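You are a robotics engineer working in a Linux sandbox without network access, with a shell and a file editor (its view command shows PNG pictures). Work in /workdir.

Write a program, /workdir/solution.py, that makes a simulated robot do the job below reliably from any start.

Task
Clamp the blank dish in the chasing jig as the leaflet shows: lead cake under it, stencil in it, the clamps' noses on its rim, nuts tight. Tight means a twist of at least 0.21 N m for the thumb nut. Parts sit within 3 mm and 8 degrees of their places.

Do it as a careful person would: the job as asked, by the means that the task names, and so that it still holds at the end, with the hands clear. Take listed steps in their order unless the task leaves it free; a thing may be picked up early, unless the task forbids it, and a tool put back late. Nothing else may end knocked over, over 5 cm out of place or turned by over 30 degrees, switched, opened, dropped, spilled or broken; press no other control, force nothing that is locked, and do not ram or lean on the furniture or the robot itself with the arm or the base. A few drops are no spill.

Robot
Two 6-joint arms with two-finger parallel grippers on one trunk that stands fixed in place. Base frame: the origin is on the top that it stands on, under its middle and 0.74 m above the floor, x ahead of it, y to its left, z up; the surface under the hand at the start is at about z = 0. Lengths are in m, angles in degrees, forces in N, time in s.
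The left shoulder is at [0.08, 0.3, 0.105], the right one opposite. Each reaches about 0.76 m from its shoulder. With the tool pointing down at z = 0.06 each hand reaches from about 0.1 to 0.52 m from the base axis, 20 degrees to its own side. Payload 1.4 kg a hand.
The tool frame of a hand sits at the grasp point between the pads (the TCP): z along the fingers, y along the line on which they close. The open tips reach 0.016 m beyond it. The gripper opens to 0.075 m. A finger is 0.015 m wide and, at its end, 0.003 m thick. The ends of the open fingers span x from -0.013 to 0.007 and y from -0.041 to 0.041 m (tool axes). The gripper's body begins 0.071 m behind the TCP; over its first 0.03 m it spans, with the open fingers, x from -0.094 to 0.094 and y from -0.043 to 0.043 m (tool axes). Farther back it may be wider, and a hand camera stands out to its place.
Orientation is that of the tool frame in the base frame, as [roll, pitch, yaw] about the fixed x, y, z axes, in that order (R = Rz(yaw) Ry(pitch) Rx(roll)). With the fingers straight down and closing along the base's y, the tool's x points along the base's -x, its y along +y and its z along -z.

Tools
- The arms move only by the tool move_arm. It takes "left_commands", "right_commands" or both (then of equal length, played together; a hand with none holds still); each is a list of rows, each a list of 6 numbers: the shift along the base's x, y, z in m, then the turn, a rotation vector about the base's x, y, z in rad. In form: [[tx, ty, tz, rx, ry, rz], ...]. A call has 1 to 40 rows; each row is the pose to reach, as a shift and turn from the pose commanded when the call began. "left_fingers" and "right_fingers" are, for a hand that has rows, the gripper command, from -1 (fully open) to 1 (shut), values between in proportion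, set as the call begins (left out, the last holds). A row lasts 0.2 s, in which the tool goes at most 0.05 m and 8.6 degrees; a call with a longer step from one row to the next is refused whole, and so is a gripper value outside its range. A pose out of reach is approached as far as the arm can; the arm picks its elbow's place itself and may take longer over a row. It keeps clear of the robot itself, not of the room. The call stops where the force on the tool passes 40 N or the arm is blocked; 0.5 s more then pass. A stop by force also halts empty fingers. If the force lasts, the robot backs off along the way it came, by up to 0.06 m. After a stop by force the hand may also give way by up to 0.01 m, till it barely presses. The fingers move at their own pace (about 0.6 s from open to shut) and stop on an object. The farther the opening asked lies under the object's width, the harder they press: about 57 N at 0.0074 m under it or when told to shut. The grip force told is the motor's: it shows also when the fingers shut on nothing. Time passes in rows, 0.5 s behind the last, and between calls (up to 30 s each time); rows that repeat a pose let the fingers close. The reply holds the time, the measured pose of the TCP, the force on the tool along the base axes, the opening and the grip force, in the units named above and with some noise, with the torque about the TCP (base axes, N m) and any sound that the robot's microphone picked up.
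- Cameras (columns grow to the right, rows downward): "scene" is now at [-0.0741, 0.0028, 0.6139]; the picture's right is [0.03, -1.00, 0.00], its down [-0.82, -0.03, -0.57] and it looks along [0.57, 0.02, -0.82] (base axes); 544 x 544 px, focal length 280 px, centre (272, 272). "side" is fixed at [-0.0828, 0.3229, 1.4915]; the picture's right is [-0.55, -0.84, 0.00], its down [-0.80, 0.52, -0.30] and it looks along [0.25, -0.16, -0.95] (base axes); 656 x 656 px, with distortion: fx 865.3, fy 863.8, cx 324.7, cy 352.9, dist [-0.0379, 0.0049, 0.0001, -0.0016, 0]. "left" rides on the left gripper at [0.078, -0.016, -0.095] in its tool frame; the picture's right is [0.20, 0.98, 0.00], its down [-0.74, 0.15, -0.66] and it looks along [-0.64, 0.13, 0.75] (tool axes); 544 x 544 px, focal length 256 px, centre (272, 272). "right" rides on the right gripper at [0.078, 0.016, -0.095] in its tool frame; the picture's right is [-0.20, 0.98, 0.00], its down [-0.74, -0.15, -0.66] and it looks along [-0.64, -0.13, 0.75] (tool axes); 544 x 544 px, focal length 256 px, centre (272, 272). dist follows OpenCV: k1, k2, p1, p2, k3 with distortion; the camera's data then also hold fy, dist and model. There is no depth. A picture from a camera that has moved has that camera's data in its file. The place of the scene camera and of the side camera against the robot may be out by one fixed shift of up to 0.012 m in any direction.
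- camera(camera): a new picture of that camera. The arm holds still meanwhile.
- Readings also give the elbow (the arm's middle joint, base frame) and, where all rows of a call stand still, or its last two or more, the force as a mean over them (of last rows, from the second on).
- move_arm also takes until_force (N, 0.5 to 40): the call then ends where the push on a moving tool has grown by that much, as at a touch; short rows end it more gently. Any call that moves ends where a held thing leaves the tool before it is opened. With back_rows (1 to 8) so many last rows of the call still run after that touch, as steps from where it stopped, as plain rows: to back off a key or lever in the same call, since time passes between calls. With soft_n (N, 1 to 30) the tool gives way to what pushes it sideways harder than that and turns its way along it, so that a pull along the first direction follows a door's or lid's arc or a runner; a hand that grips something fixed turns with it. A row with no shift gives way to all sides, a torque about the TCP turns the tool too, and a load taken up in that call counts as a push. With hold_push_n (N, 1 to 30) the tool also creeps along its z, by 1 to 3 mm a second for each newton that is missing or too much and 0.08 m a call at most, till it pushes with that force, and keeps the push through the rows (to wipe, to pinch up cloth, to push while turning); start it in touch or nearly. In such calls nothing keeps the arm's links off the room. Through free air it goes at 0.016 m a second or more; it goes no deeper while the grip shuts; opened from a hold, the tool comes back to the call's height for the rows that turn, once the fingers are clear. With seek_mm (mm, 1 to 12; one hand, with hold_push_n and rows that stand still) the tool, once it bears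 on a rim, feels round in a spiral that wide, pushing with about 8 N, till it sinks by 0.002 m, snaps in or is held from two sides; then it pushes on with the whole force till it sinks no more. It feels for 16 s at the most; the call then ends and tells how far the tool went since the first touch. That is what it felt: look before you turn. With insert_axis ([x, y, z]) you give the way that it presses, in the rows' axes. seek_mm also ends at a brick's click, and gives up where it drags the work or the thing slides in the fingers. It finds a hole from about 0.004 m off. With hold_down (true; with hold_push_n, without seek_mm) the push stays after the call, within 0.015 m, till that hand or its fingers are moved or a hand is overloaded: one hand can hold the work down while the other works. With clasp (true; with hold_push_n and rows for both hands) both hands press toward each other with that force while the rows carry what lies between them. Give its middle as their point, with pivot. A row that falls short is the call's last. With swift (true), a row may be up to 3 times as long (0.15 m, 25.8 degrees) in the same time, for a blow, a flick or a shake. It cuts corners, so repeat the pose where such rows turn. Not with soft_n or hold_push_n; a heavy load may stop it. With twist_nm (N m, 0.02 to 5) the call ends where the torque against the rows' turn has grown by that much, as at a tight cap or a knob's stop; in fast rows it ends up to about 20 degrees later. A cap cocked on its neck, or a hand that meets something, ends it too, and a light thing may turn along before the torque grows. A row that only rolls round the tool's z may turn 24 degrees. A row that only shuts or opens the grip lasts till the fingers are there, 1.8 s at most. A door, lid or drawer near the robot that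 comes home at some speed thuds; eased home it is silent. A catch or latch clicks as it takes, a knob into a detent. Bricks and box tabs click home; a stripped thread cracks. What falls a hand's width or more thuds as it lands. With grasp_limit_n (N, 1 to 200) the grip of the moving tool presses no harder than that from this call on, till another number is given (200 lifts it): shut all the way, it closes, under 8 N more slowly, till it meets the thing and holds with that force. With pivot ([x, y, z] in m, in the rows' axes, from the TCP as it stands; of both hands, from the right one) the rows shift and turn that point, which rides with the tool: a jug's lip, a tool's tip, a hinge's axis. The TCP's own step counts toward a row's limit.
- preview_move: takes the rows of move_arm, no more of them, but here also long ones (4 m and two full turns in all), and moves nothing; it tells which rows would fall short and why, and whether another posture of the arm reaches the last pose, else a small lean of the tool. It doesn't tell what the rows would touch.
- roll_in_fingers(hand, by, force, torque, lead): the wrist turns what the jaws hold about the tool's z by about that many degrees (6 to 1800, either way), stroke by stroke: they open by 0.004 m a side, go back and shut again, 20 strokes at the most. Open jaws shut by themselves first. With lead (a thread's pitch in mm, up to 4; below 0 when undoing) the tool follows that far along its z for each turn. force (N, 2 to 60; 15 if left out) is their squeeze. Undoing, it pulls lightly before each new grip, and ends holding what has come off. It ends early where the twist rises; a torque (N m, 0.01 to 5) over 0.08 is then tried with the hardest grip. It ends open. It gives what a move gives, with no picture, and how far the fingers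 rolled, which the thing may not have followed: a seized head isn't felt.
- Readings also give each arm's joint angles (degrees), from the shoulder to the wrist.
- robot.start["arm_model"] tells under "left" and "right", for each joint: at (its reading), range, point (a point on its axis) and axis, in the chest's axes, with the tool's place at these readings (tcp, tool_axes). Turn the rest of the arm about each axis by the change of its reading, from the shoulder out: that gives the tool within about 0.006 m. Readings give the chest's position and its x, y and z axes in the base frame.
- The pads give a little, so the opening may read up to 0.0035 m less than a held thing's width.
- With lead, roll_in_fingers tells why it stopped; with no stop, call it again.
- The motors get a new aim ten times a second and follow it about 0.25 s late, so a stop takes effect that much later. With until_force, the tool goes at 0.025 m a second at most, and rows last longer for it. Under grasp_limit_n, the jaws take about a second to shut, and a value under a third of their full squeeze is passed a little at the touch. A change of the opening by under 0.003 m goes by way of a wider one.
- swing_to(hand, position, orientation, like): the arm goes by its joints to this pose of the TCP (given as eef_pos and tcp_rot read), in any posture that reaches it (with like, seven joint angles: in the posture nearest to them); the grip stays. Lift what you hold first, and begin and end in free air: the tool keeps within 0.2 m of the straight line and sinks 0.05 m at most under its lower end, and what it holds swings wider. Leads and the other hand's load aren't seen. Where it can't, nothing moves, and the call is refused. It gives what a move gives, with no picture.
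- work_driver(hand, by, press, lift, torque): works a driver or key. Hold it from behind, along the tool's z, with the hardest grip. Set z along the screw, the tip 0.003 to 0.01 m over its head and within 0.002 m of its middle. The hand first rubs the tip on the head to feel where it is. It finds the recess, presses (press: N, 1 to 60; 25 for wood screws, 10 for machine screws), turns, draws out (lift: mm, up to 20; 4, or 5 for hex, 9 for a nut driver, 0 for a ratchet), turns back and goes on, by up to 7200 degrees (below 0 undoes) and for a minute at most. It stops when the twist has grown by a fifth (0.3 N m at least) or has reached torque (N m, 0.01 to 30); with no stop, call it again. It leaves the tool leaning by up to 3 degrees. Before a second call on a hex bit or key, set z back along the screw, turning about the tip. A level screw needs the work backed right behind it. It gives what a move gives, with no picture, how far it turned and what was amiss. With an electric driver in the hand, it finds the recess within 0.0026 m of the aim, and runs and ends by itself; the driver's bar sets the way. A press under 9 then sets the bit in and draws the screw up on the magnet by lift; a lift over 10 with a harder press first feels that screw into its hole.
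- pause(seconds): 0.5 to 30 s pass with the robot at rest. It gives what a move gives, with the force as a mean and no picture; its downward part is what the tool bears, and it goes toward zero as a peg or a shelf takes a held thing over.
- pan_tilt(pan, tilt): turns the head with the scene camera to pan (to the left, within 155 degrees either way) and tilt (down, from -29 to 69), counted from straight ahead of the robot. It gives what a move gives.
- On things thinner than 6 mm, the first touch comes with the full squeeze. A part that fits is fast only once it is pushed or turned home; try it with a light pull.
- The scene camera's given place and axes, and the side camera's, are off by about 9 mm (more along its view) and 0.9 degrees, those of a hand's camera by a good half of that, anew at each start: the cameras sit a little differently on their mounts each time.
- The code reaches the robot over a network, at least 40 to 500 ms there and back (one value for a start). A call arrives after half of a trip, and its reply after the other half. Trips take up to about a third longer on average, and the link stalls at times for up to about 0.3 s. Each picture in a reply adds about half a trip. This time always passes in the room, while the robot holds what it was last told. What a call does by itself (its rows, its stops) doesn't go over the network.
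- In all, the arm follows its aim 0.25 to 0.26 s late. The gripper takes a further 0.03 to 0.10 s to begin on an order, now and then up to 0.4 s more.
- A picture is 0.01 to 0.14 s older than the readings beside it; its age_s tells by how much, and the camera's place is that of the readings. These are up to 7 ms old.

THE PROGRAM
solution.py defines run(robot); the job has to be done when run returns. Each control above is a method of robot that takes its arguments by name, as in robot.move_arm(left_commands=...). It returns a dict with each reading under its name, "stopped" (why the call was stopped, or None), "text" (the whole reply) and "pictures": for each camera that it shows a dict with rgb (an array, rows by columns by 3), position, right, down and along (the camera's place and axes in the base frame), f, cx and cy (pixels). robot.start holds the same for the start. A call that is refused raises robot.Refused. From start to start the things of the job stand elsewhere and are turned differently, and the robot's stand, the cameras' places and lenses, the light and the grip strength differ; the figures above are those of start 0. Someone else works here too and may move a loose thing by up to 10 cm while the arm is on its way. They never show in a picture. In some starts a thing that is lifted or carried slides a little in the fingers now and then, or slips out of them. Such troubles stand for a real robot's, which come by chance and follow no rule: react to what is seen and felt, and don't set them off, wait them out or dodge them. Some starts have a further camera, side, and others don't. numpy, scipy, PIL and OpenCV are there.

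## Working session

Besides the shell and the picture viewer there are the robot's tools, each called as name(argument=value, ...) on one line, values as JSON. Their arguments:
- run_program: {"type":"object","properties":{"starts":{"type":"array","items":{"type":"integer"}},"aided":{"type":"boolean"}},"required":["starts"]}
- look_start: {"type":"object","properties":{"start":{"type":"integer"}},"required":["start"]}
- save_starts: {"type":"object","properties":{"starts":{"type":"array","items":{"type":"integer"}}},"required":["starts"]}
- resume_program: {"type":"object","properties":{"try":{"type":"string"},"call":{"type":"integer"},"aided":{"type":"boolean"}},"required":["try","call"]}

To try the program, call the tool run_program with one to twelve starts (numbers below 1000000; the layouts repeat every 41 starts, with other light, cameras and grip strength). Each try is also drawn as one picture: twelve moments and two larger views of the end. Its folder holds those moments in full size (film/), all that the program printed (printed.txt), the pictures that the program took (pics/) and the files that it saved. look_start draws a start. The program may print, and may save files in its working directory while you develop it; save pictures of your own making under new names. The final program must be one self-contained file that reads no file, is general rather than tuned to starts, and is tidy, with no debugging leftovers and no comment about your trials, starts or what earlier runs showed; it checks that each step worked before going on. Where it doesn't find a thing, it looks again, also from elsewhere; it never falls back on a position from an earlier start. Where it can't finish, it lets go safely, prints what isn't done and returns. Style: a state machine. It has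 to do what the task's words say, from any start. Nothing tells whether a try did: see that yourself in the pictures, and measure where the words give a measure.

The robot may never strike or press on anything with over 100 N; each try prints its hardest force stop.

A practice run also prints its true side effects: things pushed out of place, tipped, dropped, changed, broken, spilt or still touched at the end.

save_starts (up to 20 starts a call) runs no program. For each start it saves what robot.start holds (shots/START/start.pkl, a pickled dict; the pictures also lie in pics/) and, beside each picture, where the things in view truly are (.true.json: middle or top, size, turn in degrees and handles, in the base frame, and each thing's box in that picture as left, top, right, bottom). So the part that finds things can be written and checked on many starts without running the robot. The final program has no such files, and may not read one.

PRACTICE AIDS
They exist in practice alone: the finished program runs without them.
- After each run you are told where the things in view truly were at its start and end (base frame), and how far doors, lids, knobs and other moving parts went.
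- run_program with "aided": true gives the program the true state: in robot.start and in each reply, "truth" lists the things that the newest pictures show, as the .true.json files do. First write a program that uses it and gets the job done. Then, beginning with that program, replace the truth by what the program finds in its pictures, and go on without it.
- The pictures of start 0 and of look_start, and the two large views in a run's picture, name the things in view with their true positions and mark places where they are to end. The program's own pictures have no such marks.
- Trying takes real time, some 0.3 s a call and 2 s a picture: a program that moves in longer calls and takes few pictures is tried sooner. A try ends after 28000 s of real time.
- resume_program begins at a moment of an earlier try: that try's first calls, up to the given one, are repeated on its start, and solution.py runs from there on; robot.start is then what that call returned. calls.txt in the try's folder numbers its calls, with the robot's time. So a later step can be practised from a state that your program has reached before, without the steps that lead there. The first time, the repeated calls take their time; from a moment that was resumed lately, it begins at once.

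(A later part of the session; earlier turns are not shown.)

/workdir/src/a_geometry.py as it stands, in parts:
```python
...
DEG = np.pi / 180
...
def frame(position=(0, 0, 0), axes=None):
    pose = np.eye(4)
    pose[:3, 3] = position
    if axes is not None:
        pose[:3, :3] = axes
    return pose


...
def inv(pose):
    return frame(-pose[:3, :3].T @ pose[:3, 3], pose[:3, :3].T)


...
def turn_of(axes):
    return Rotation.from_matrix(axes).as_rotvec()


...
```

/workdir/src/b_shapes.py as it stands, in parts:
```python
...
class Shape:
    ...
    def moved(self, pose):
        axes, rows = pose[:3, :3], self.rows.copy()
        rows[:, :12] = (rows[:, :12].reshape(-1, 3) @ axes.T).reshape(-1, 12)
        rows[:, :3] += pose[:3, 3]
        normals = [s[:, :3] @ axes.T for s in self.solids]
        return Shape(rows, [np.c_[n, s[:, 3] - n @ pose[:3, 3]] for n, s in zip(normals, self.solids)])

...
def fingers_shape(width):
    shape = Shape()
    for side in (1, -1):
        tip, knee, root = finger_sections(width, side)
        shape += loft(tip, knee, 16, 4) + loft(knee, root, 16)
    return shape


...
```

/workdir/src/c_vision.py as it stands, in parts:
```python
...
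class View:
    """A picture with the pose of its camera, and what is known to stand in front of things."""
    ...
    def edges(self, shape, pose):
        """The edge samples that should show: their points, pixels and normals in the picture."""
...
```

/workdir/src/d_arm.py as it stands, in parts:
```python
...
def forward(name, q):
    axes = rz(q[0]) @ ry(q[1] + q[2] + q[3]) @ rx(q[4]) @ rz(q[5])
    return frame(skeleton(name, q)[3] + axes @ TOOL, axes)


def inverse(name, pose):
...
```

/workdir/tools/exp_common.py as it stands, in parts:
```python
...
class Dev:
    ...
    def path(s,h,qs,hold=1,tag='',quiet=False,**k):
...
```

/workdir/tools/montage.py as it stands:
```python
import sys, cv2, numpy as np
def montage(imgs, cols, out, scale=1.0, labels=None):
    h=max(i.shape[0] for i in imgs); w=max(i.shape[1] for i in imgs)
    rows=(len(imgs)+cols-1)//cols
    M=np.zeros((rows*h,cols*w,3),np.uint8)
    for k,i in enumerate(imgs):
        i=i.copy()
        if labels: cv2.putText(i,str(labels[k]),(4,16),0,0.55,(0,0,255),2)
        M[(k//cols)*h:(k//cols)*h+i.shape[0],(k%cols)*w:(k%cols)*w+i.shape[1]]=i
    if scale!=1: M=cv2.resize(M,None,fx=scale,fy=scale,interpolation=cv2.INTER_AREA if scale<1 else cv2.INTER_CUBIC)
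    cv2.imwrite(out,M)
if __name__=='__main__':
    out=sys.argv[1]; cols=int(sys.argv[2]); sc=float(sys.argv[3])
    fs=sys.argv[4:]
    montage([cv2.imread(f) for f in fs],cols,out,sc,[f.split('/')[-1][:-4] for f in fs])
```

View /workdir/runs/008_start0/film.png

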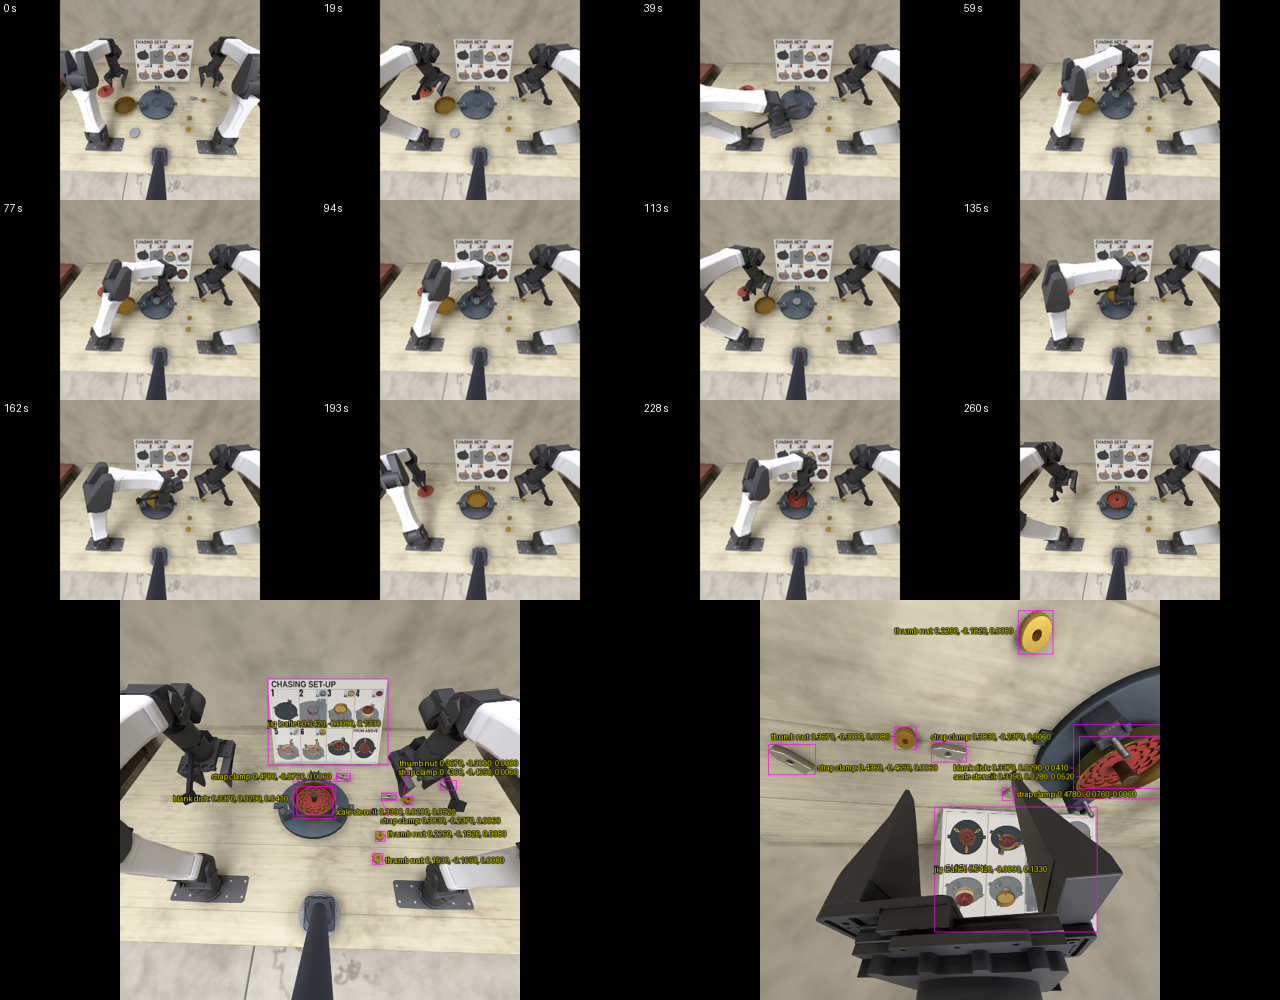

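```bash
cd /workdir; cat > tools/an.py <<'E'
import sys, glob, pickle, types
def load_src(pattern='src/[a-e]_*.py'):
    m = types.ModuleType('S'); src = ''.join(open(f).read() for f in sorted(glob.glob('/workdir/' + pattern)))
    exec(compile('VERBOSE=False\nVIEWS=[]\n' + src, 'S', 'exec'), m.__dict__); return m
S = load_src(); globals().update({k: v for k, v in S.__dict__.items() if not k.startswith('__')})
np.set_printoptions(precision=2, suppress=True, linewidth=220)
def rpose(r, h): return frame(r[h + '_eef_pos'], Rotation.from_euler('xyz', r[h + '_tcp_rot'], degrees=True).as_matrix())
def jac(h, q):
    T = forward(h, q); J = np.zeros((6, 6))
    for i in range(6):
        U = forward(h, q + 1e-6 * np.eye(6)[i]); J[:3, i] = (U - T)[:3, 3] / 1e-6; J[3:, i] = turn_of(U[:3, :3] @ T[:3, :3].T) / 1e-6
    return J
def moves(log, h):
    aim = rpose(log[0][2], h); q = inverse(h, aim); out = []
    for i, (c, a, r, p) in enumerate(log):
        if c == 'swing_to' and a['hand'] == h: aim = frame(a['position'], Rotation.from_euler('xyz', a['orientation'], degrees=True).as_matrix())
        elif c == 'move_arm' and h + '_commands' in a:
            x = np.array(a[h + '_commands'][-1]); aim = frame(aim[:3, 3] + x[:3], Rotation.from_rotvec(x[3:]).as_matrix() @ aim[:3, :3])
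        else: continue
        q1 = inverse(h, rpose(r, h))
        out.append(dict(i=i, aim=inverse(h, aim), q=q1, dq=q1 - q, tau=jac(h, q1).T @ np.r_[r[h + '_contact_force'], r[h + '_torque']], r=r, a=a)); q = q1
    return out
E
python3 - <<'E'
import sys; sys.path.insert(0,'tools')
from an import *
D=pickle.load(open('runs/008_start0/log.pkl','rb')); M=moves(D['log'],'left')
X=np.array([m['aim']-m['q'] for m in M]); Y=np.array([m['tau'] for m in M])
for j in range(6):
    k=np.polyfit(X[:,j],Y[:,j],1); print(j,k,np.std(Y[:,j]-np.polyval(k,X[:,j])), np.std(X[:,j])/DEG)
for m in M[:62]: print(m['i'],'q',(m['q']/DEG).round(0)[1:4],'dq',(m['dq']/DEG).round(1),'lag',((m['aim']-m['q'])/DEG).round(1))
print(D['lags'][0]/DEG)
E
```

```text
0 [-43.99   0.01] 0.27880196329812584 0.24034634749440112
1 [-46.48  -0.61] 1.5452991498264157 1.3186379115642453
2 [-95.64  -0.41] 1.03925808962575 1.1634990920733637
3 [-1.16 -0.44] 1.3495157512379707 2.248649208925926
4 [-7.95 -0.01] 0.1621035459199971 0.7865580432195218
5 [-6.76  0.01] 0.06201633975009717 0.6379945167914608
9 q [-11. 105.  70.] dq [-11.4 -36.1  26.   -6.3   1.9  10.8] lag [-0.3  0.1  0.5 -0.9  0.7  0.7]
10 q [22. 64. 72.] dq [-32.8  32.7 -40.5   1.5  -2.6 -10. ] lag [ 0.1  1.4 -2.   1.7 -0.8 -0.7]
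12 q [ -7. 108.  53.] dq [ -4.3 -28.9  43.5 -18.3  -1.4  -4.7] lag [-0.  -1.4  1.2 -1.1 -0.5 -0.3]
14 q [21. 74. 50.] dq [  4.6  27.9 -34.3  -3.2   4.7   3.8] lag [ 0.2  1.1 -1.6 -0.3  0.6  0.5]
16 q [-14. 107.  68.] dq [ 33.5 -34.7  33.4  17.3   3.   10.6] lag [ 0.8 -0.9  0.8  1.1  1.   1. ]
17 q [-24. 120.  71.] dq [-61.3 -10.3  13.1   3.7  -3.2 -15.6] lag [ 0.2 -0.5  0.9  0.6 -0.6 -0.2]
19 q [-13. 132.  58.] dq [  1.4  11.2  11.8 -13.7   1.    1.5] lag [ 0.7  0.7  0.7 -1.2  0.7  0.8]
20 q [-14. 131.  57.] dq [ 0.5 -0.4 -0.9 -0.3 -0.4  0.2] lag [ 0.2 -0.7 -0.9 -1.3 -0.3  0.6]
21 q [-14. 132.  57.] dq [-0.3 -0.2  0.7 -0.7  0.3 -0. ] lag [ 0.1 -0.5  0.8 -0.9  0.7  0.6]
22 q [-14. 132.  57.] dq [0.  0.1 0.2 0.2 0.1 0. ] lag [ 0.  -0.5  0.6  1.   0.6  0.6]
23 q [-10. 138.  48.] dq [-0.1  4.   6.1 -8.9 -0.1 -0.2] lag [ 0.1  0.6  1.4 -2.5 -0.5 -0.4]
24 q [-10. 138.  48.] dq [-0.2 -0.  -0.  -0.1 -0.3 -0.2] lag [ 0.3  0.6  1.5 -2.4 -0.1 -0.2]
25 q [-14. 119.  71.] dq [  0.4  -4.7 -18.8  23.5   0.    0.4] lag [-0.1 -1.3 -1.7  2.1 -0.2 -0.6]
27 q [33. 63. 78.] dq [ 25.8  47.7 -56.    7.2  -0.4   2.9] lag [ 0.1  0.7 -2.3  2.  -0.7 -0. ]
29 q [33. 62. 79.] dq [-0.3  0.1 -1.1  0.8 -0.3 -0.3] lag [-0.3  0.7 -2.   1.9 -1.  -0.9]
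30 q [34. 61. 80.] dq [-0.1  0.4 -0.5  0.5  0.4 -0.5] lag [-0.3  0.3 -1.5  1.5  0.8 -0.7]
31 q [34. 63. 77.] dq [-0.4  0.2  1.7 -2.6 -1.  -0.3] lag [-0.2 -1.2  0.   0.3 -0.7 -0.5]
32 q [34. 62. 79.] dq [ 0.  -0.2 -1.3  2.   0.2  0. ] lag [-0.2 -1.  -1.9  2.   0.7 -0.5]
33 q [34. 61. 80.] dq [-0.   0.  -0.6  0.6  0.1 -0. ] lag [-0.2 -1.1 -1.3  1.6  0.6 -0.5]
34 q [34. 62. 79.] dq [-0.   0.1  0.7 -0.8 -0.3 -0.1] lag [-0.2 -1.3  0.4  0.2 -0.6 -0.3]
35 q [34. 62. 79.] dq [ 0.  -0.   0.6  0.2  0.4  0.1] lag [-0.2 -1.3 -0.2  2.1  0.5 -0.5]
36 q [34. 62. 80.] dq [ 0.   0.  -0.7  0.4 -0.2 -0. ] lag [-0.2 -1.5 -1.8  1.7 -0.7 -0.4]
37 q [34. 78. 63.] dq [ -0.2   0.5  16.4 -16.6  -0.1  -0.2] lag [-0.  -0.   0.6 -0.1 -0.6 -0.2]
38 q [34. 78. 63.] dq [ 0.3 -0.2  0.  -0.1 -0.   0.1] lag [ 0.2 -1.6  0.7 -0.1 -0.6 -0.3]
39 q [34. 78. 63.] dq [-0.  -0.1  0.2 -0.1 -0.  -0. ] lag [ 0.2 -1.5  0.7  0.  -0.6 -0.3]
40 q [34. 78. 63.] dq [ 0.  -0.   0.   0.3  0.  -0.1] lag [ 0.2 -1.5  0.6  1.5 -0.6 -0.2]
41 q [34. 78. 63.] dq [ 0.  -0.1  0.1 -0.3 -0.   0. ] lag [ 0.1 -1.6  0.6  0.1 -0.6 -0.2]
42 q [34. 78. 63.] dq [-0.2  0.  -0.   0.3  0.  -0.1] lag [-0.1 -1.8  0.6  1.4 -0.6 -0.2]
43 q [34. 78. 63.] dq [-0.1 -0.  -0.  -0.3 -0.   0. ] lag [-0.1 -1.9  0.6  0.1 -0.6 -0.2]
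44 q [34. 78. 63.] dq [ 0.  -0.1  0.   0.2  0.   0. ] lag [-0.1 -2.   0.6  1.3 -0.6 -0.2]
45 q [34. 79. 62.] dq [ 0.  -0.1  0.3 -0.4 -0.   0. ] lag [-0.1 -1.9  0.3  0.4 -0.6 -0.2]
47 q [34. 79. 62.] dq [ 0.2  0.1  0.3 -0.4  0.2 -0. ] lag [-0.   0.3  1.4 -0.7 -0.1  0.3]
48 q [34. 80. 61.] dq [-0.  -0.4  0.7 -0.7 -0.  -0. ] lag [-0.   1.   1.6 -1.2 -0.1  0.3]
49 q [33. 80. 61.] dq [ 0.  -0.3  0.5 -0.5  0.1  0. ] lag [-0.1  1.5  1.7 -1.5 -0.2  0.3]
50 q [33. 80. 61.] dq [-0.  -0.   0.1 -0.1  0.   0.1] lag [-0.1  1.7  2.1 -2.2 -0.2  0.2]
51 q [33. 80. 61.] dq [ 0.  -0.   0.  -0.   0.1  0. ] lag [-0.1  1.7  2.1 -2.2 -0.3  0.2]
52 q [33. 80. 61.] dq [ 0.1 -0.2 -0.2  0.3 -0.   0. ] lag [-0.1 -0.6 -0.4  0.6 -0.  -0.3]
53 q [33. 80. 61.] dq [ 0.1 -0.2 -0.1  0.1 -0.7  0.3] lag [-0.3 -0.4 -0.3  0.5  0.6 -0.6]
54 q [32. 67. 75.] dq [ -0.   -0.9 -13.2  13.8  -0.   -0.2] lag [-0.2 -1.7 -1.   0.8  0.7 -0.4]
55 q [32. 67. 75.] dq [-0.  -0.2 -0.2  0.1 -0.  -0. ] lag [-0.2 -1.4 -0.8  0.7  0.7 -0.4]
56 q [20. 72. 71.] dq [  0.3 -12.1   5.8  -4.5   1.3   0.1] lag [ 0.2 -0.2 -0.2 -0.3  0.8  0.6]
58 q [ -7. 107.  67.] dq [ 31.6 -26.5  34.7  -3.8   0.6   1.7] lag [ 0.3 -1.   1.1 -1.   0.6  0.5]
60 q [  3. 113.  58.] dq [-13.3   9.8   6.3  -8.7  -0.3 -13.1] lag [-0.1  0.3  0.9 -0.7 -0.6 -0.6]
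61 q [  5. 120.  49.] dq [-0.   2.3  6.8 -9.   0.  -0.1] lag [-0.   0.9  0.8 -1.  -0.6 -0.5]
62 q [  5. 120.  50.] dq [-0.5 -0.   0.1  0.7 -1.3 -1. ] lag [ 0.4  0.9  0.7 -1.7  0.7  0.5]
63 q [  2. 102.  73.] dq [  0.3  -3.6 -18.8  22.7   0.8   0.2] lag [ 0.1 -1.6 -1.2  1.4 -0.1  0.3]
65 q [19. 83. 70.] dq [-32.   17.  -18.1  -2.   -1.9  43.5] lag [ 0.   0.5 -1.6 -0.5 -1.9  1. ]
67 q [19. 84. 71.] dq [-0.  -0.1  0.8  0.1 -1.4  0.3] lag [-0.1 -1.3  0.3 -0.9 -2.3  0.7]
68 q [19. 84. 71.] dq [-0.   0.1 -0.2 -0.  -0.8  0.1] lag [-0.1 -1.4 -1.7 -0.9 -1.9  0.6]
69 q [19. 84. 70.] dq [-0.  -0.1 -0.1 -0.2 -0.  -0. ] lag [-0.1 -1.3 -1.6 -0.9 -1.9  0.6]
70 q [19. 84. 70.] dq [-0.  -0.  -0.  -0.  -0.1 -0. ] lag [-0.1 -1.5 -1.6 -0.8 -1.8  0.7]
71 q [19. 84. 70.] dq [ 0.  -0.  -0.2 -0.2  1.1  0. ] lag [-0.1 -1.6 -1.4 -0.6 -0.2  0.6]
72 q [18. 84. 71.] dq [ 0.  -0.1  0.1  0.5 -0.7  0.2] lag [-0.1 -1.6 -1.5  0.6 -2.2  0.4]
73 q [19. 84. 71.] dq [-0.   0.1 -0.2 -0.1 -0.3 -0. ] lag [-0.1 -1.7 -1.3 -1.2 -2.   0.4]
74 q [20. 95. 59.] dq [ -0.2   1.2  11.5 -11.8  -0.2  -0.6] lag [ 0.1  0.4  1.1 -2.7 -1.8 -0.2]
75 q [19. 96. 58.] dq [ 0.1 -0.6  0.7 -0.7  0.1 -0.1] lag [-0.1 -1.   0.9 -3.2  0.2 -0.1]
76 q [19. 96. 58.] dq [-0.1  0.   0.3 -0.3  0.   0.1] lag [ 0.   0.8  0.6 -3.7  0.2  1.2]
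77 q [19. 96. 58.] dq [-0.1 -0.   0.  -0.1 -0.1 -0.1] lag [ 0.1  0.8  0.6 -4.4  0.4  1.4]
78 q [19. 96. 58.] dq [ 0.  0.  0. -0.  0.  0.] lag [ 0.1  0.8  0.6 -4.4  0.4  1.3]
79 q [19. 96. 58.] dq [ 0.1 -0.   0.  -0.   0.1  0.1] lag [ 0.   0.9  0.5 -4.5  0.3  1.4]
80 q [19. 96. 58.] dq [ 0.  0.  0. -0.  0.  0.] lag [-0.   0.8  0.5 -4.7  0.3  1.6]
81 q [19. 96. 58.] dq [ 0. -0.  0. -0.  0.  0.] lag [-0.   0.8  0.5 -4.8  0.3  1.7]
[[-0.29 -0.89 -0.44 -0.96 -0.64 -0.62]
 [ 0.56  0.93  0.87  0.72  0.63  0.59]]
```

```bash
cd /workdir; cat >> tools/an.py <<'E'
from montage import montage
def getview(run, D, index):
    v = [v for v in D['views'] if v['index'] == index][0]
    pic = dict(D['log'][index][3][v['name']]); pic['rgb'] = cv2.imread(f"{run}/pics/{index + D.get('first', 0):03d}_{v['name']}.png")[..., ::-1].copy()
    view = View(pic, v['pose']); view.blocked[385:] = True; view.tool = v['pose'] @ inv(v['mount']); view.joints = v['joints']; view.name = v['name']
    view.screens = fingers_shape(v['width']).moved(view.tool).solids; view.truth = D['log'][index][2].get('truth'); view.width = v['width']; view.index = index
    return view
def draw(view, items=(), z=2, roi=None):
    im = cv2.resize(np.ascontiguousarray(view.rgb[..., ::-1]), None, fx=z, fy=z, interpolation=cv2.INTER_CUBIC)
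    for shape, pose, col in items:
        for u, v in view.edges(shape, pose)[1]: cv2.circle(im, (int(((u + 0.5) * z - 0.5) * 16), int(((v + 0.5) * z - 0.5) * 16)), 14, col, -1, cv2.LINE_AA, 4)
    if roi is not None:
        u, v, s = map(int, roi); im = np.pad(im, ((s * z, s * z), (s * z, s * z), (0, 0)))[max(v, 0) * z:(max(v, 0) + 2 * s) * z, max(u, 0) * z:(max(u, 0) + 2 * s) * z]
    return np.ascontiguousarray(im)
E
ls runs/008_start0/pics | grep png | tr '\n' ' '; python3 tools/montage.py v/a.png 3 1 runs/008_start0/pics/{046,057,064,083,094,121}_left.png
```

```text
000_left.png 000_right.png 000_scene.png 000_side.png 004_right.png 006_right.png 009_right.png 014_left.png 017_left.png 019_left.png 023_left.png 034_left.png 037_left.png 060_left.png 074_left.png 077_left.png 083_left.png 086_left.png 106_left.png 119_left.png 122_left.png 129_left.png 132_left.png 151_left.png 164_left.png [ WARN:0@0.010] global loadsave.cpp:275 findDecoder imread_('runs/008_start0/pics/046_left.png'): can't open/read file: check file path/integrity
[ WARN:0@0.010] global loadsave.cpp:275 findDecoder imread_('runs/008_start0/pics/057_left.png'): can't open/read file: check file path/integrity
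[ WARN:0@0.010] global loadsave.cpp:275 findDecoder imread_('runs/008_start0/pics/064_left.png'): can't open/read file: check file path/integrity
[ WARN:0@0.023] global loadsave.cpp:275 findDecoder imread_('runs/008_start0/pics/094_left.png'): can't open/read file: check file path/integrity
[ WARN:0@0.023] global loadsave.cpp:275 findDecoder imread_('runs/008_start0/pics/121_left.png'): can't open/read file: check file path/integrity
Traceback (most recent call last):
  File "/workdir/tools/montage.py", line 15, in <module>
    montage([cv2.imread(f) for f in fs],cols,out,sc,[f.split('/')[-1][:-4] for f in fs])
    ~~~~~~~^^^^^^^^^^^^^^^^^^^^^^^^^^^^^^^^^^^^^^^^^^^^^^^^^^^^^^^^^^^^^^^^^^^^^^^^^^^^^
  File "/workdir/tools/montage.py", line 3, in montage
    h=max(i.shape[0] for i in imgs); w=max(i.shape[1] for i in imgs)
  File "/workdir/tools/montage.py", line 3, in <genexpr>
    h=max(i.shape[0] for i in imgs); w=max(i.shape[1] for i in imgs)
          ^^^^^^^
AttributeError: 'NoneType' object has no attribute 'shape'
```

```bash
cd /workdir; python3 - <<'E'
s=open('tools/an.py').read()
s=s.replace('''cv2.imread(f"{run}/pics/{index + D.get('first', 0):03d}_{v['name']}.png")''','''cv2.imread(picfile(run, D, index))''')
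s+='''
def picfile(run, D, index):
    name = D['log'][index][1]['camera']; calls = [i for i, l in enumerate(D['log']) if l[0] == 'camera' and l[1]['camera'] == name]
    files = sorted(glob.glob(f'{run}/pics/*_{name}.png'), key=lambda f: int(f.split('/')[-1].split('_')[0]))
    return files[len(files) - len(calls) + calls.index(index)]
def loadrun(run): return pickle.load(open(run + '/log.pkl', 'rb'))
'''
open('tools/an.py','w').write(s)
E
python3 - <<'E'
import sys; sys.path.insert(0,'tools')
from an import *
run='runs/008_start0'; D=loadrun(run)
montage([draw(getview(run,D,i),z=1) for i in (46,57,64,83,94,121)],3,'v/a.png',1,[46,57,64,83,94,121])
E
```

```text
(no output)
```

View /workdir/v/a.png

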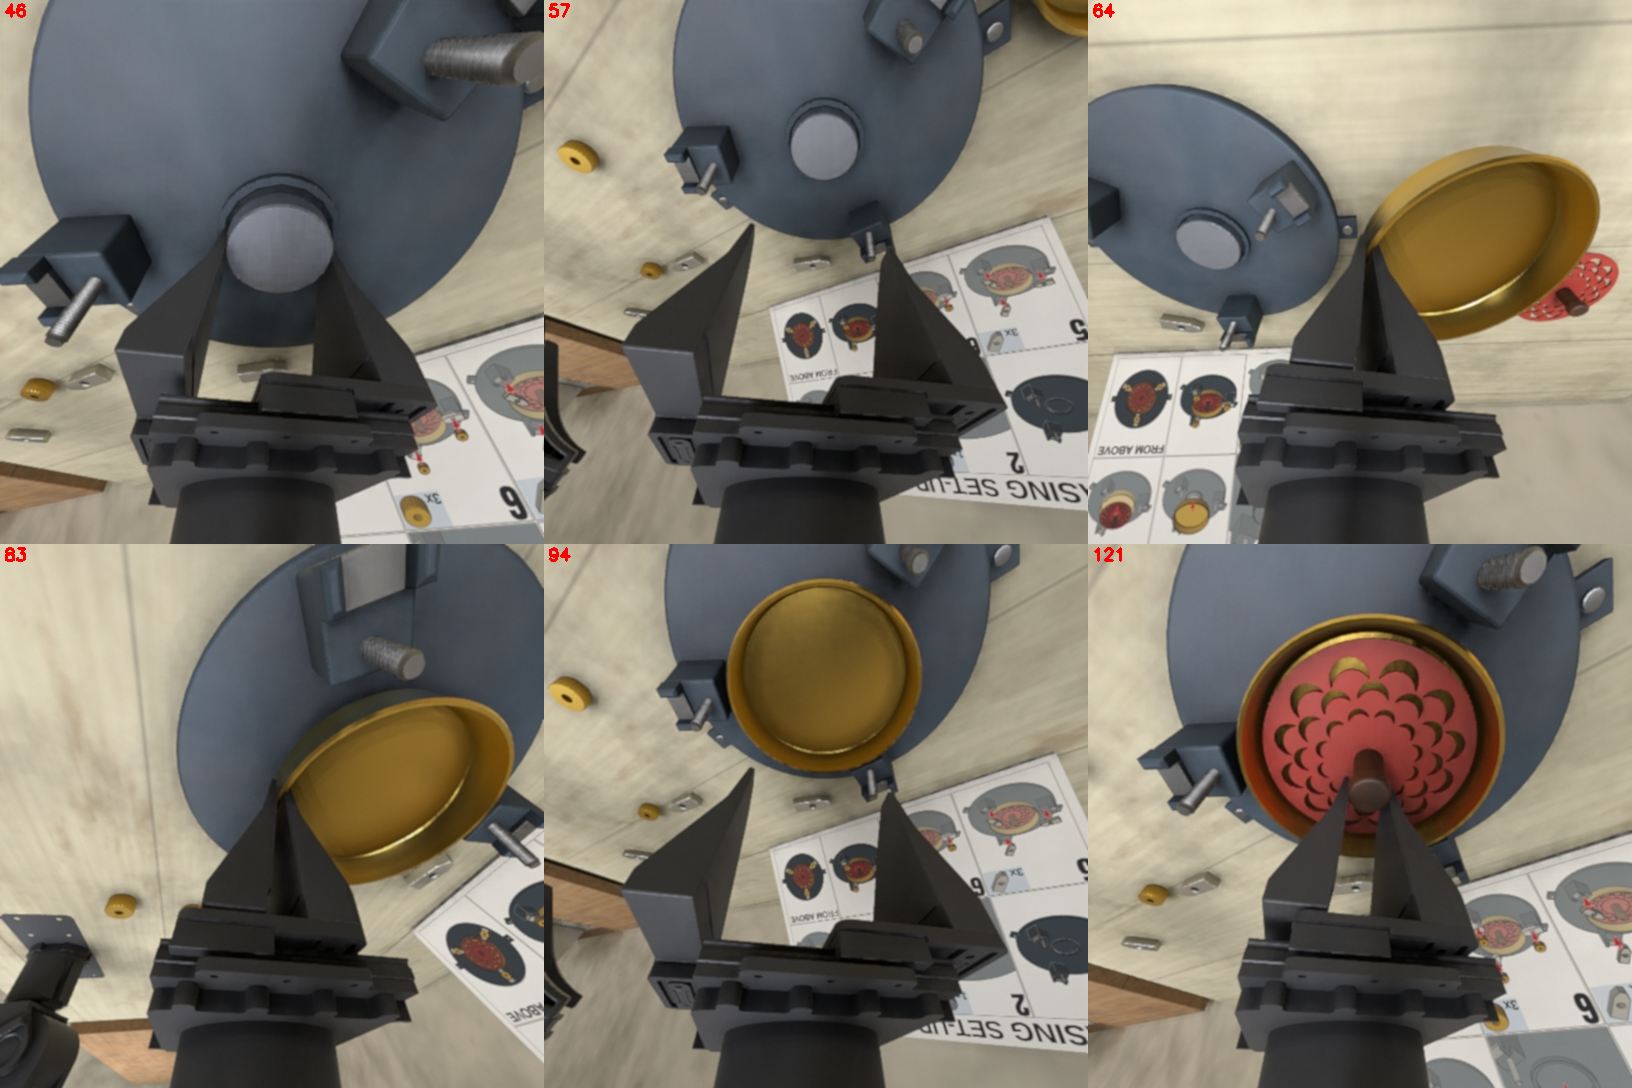

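```bash
cd /workdir; cat tools/shapefit.py; python3 - <<'E'
import sys; sys.path.insert(0,'tools')
from an import *
run='runs/008_start0'; D=loadrun(run)
g=lambda i:getview(run,D,i)
ims=[draw(g(64),z=2,roi=(395,245,130)),draw(g(59),z=2,roi=(270,160,130)),draw(g(11),z=4,roi=(120,210,65)),draw(g(46),z=4,roi=(280,235,65)),draw(g(18),z=4,roi=(265,150,65)),draw(g(132),z=4,roi=(280,130,65))]
montage(ims,3,'v/a.png',1)
E
```

```text
from edges0 import *
def shapefit(build,P,free,views,reaches=(5,4,3,2,2,2),sdp=0.003,sd=(0.02,)*3+(0.1,)*3,verbose=True):
    """views: list of dict(img,f,T,mask). returns params"""
    P=dict(P); P0=dict(P)
    for reach in reaches:
        S=build(P); D=[]
        for k in free:
            Q=dict(P); Q[k]+=1e-5; D.append((build(Q).rows[:,:3]-S.rows[:,:3])/1e-5)
        D=np.array(D); nf=len(free); H=np.eye(nf)/sdp**2; b=-np.array([P[k]-P0[k] for k in free])/sdp**2; es=[]; back=[]
        for v in views:
            vsd=v.get('sd',sd)
            v['T'],v['q'],_=fit(v['img'],v['f'],S,v['T'],(reach,),v['mask'],vsd); T=v['T']; f=v['f']
            idx,uv,n,d,g=match(v['img'],f,S,T,reach,v['mask'])
            Pn=S.rows[idx,:3]; X=apply(T,Pn)
            a=np.c_[n,-(n*X[:,:2]).sum(1)/X[:,2]]*f/X[:,2:3]@T[:3,:3]
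            J=np.c_[a,np.cross(Pn,a)]; K=np.einsum('nk,pnk->np',a,D[:,idx]); w=np.clip(g/20,0,1)/(1+(d/(0.25*reach))**2)
            A=np.linalg.inv(J.T@(J*w[:,None])+np.diag(1/np.array(vsd)**2)); B=J.T@(K*w[:,None])
            H+=K.T@(K*w[:,None])-B.T@A@B; b+=K.T@(w*d)-B.T@A@(J.T@(w*d)); es.append(np.abs(d[g>15])); back.append((A,B))
        x=np.linalg.solve(H,b)
        for k,dx in zip(free,x): P[k]+=dx
        for v,(A,B) in zip(views,back): v['T']=v['T']@twist(-A@B@x)
        if verbose: print(reach,'med',np.median(np.concatenate(es)).round(3),{k:round(float(P[k])*1e3,1) for k in free})
    return P
```

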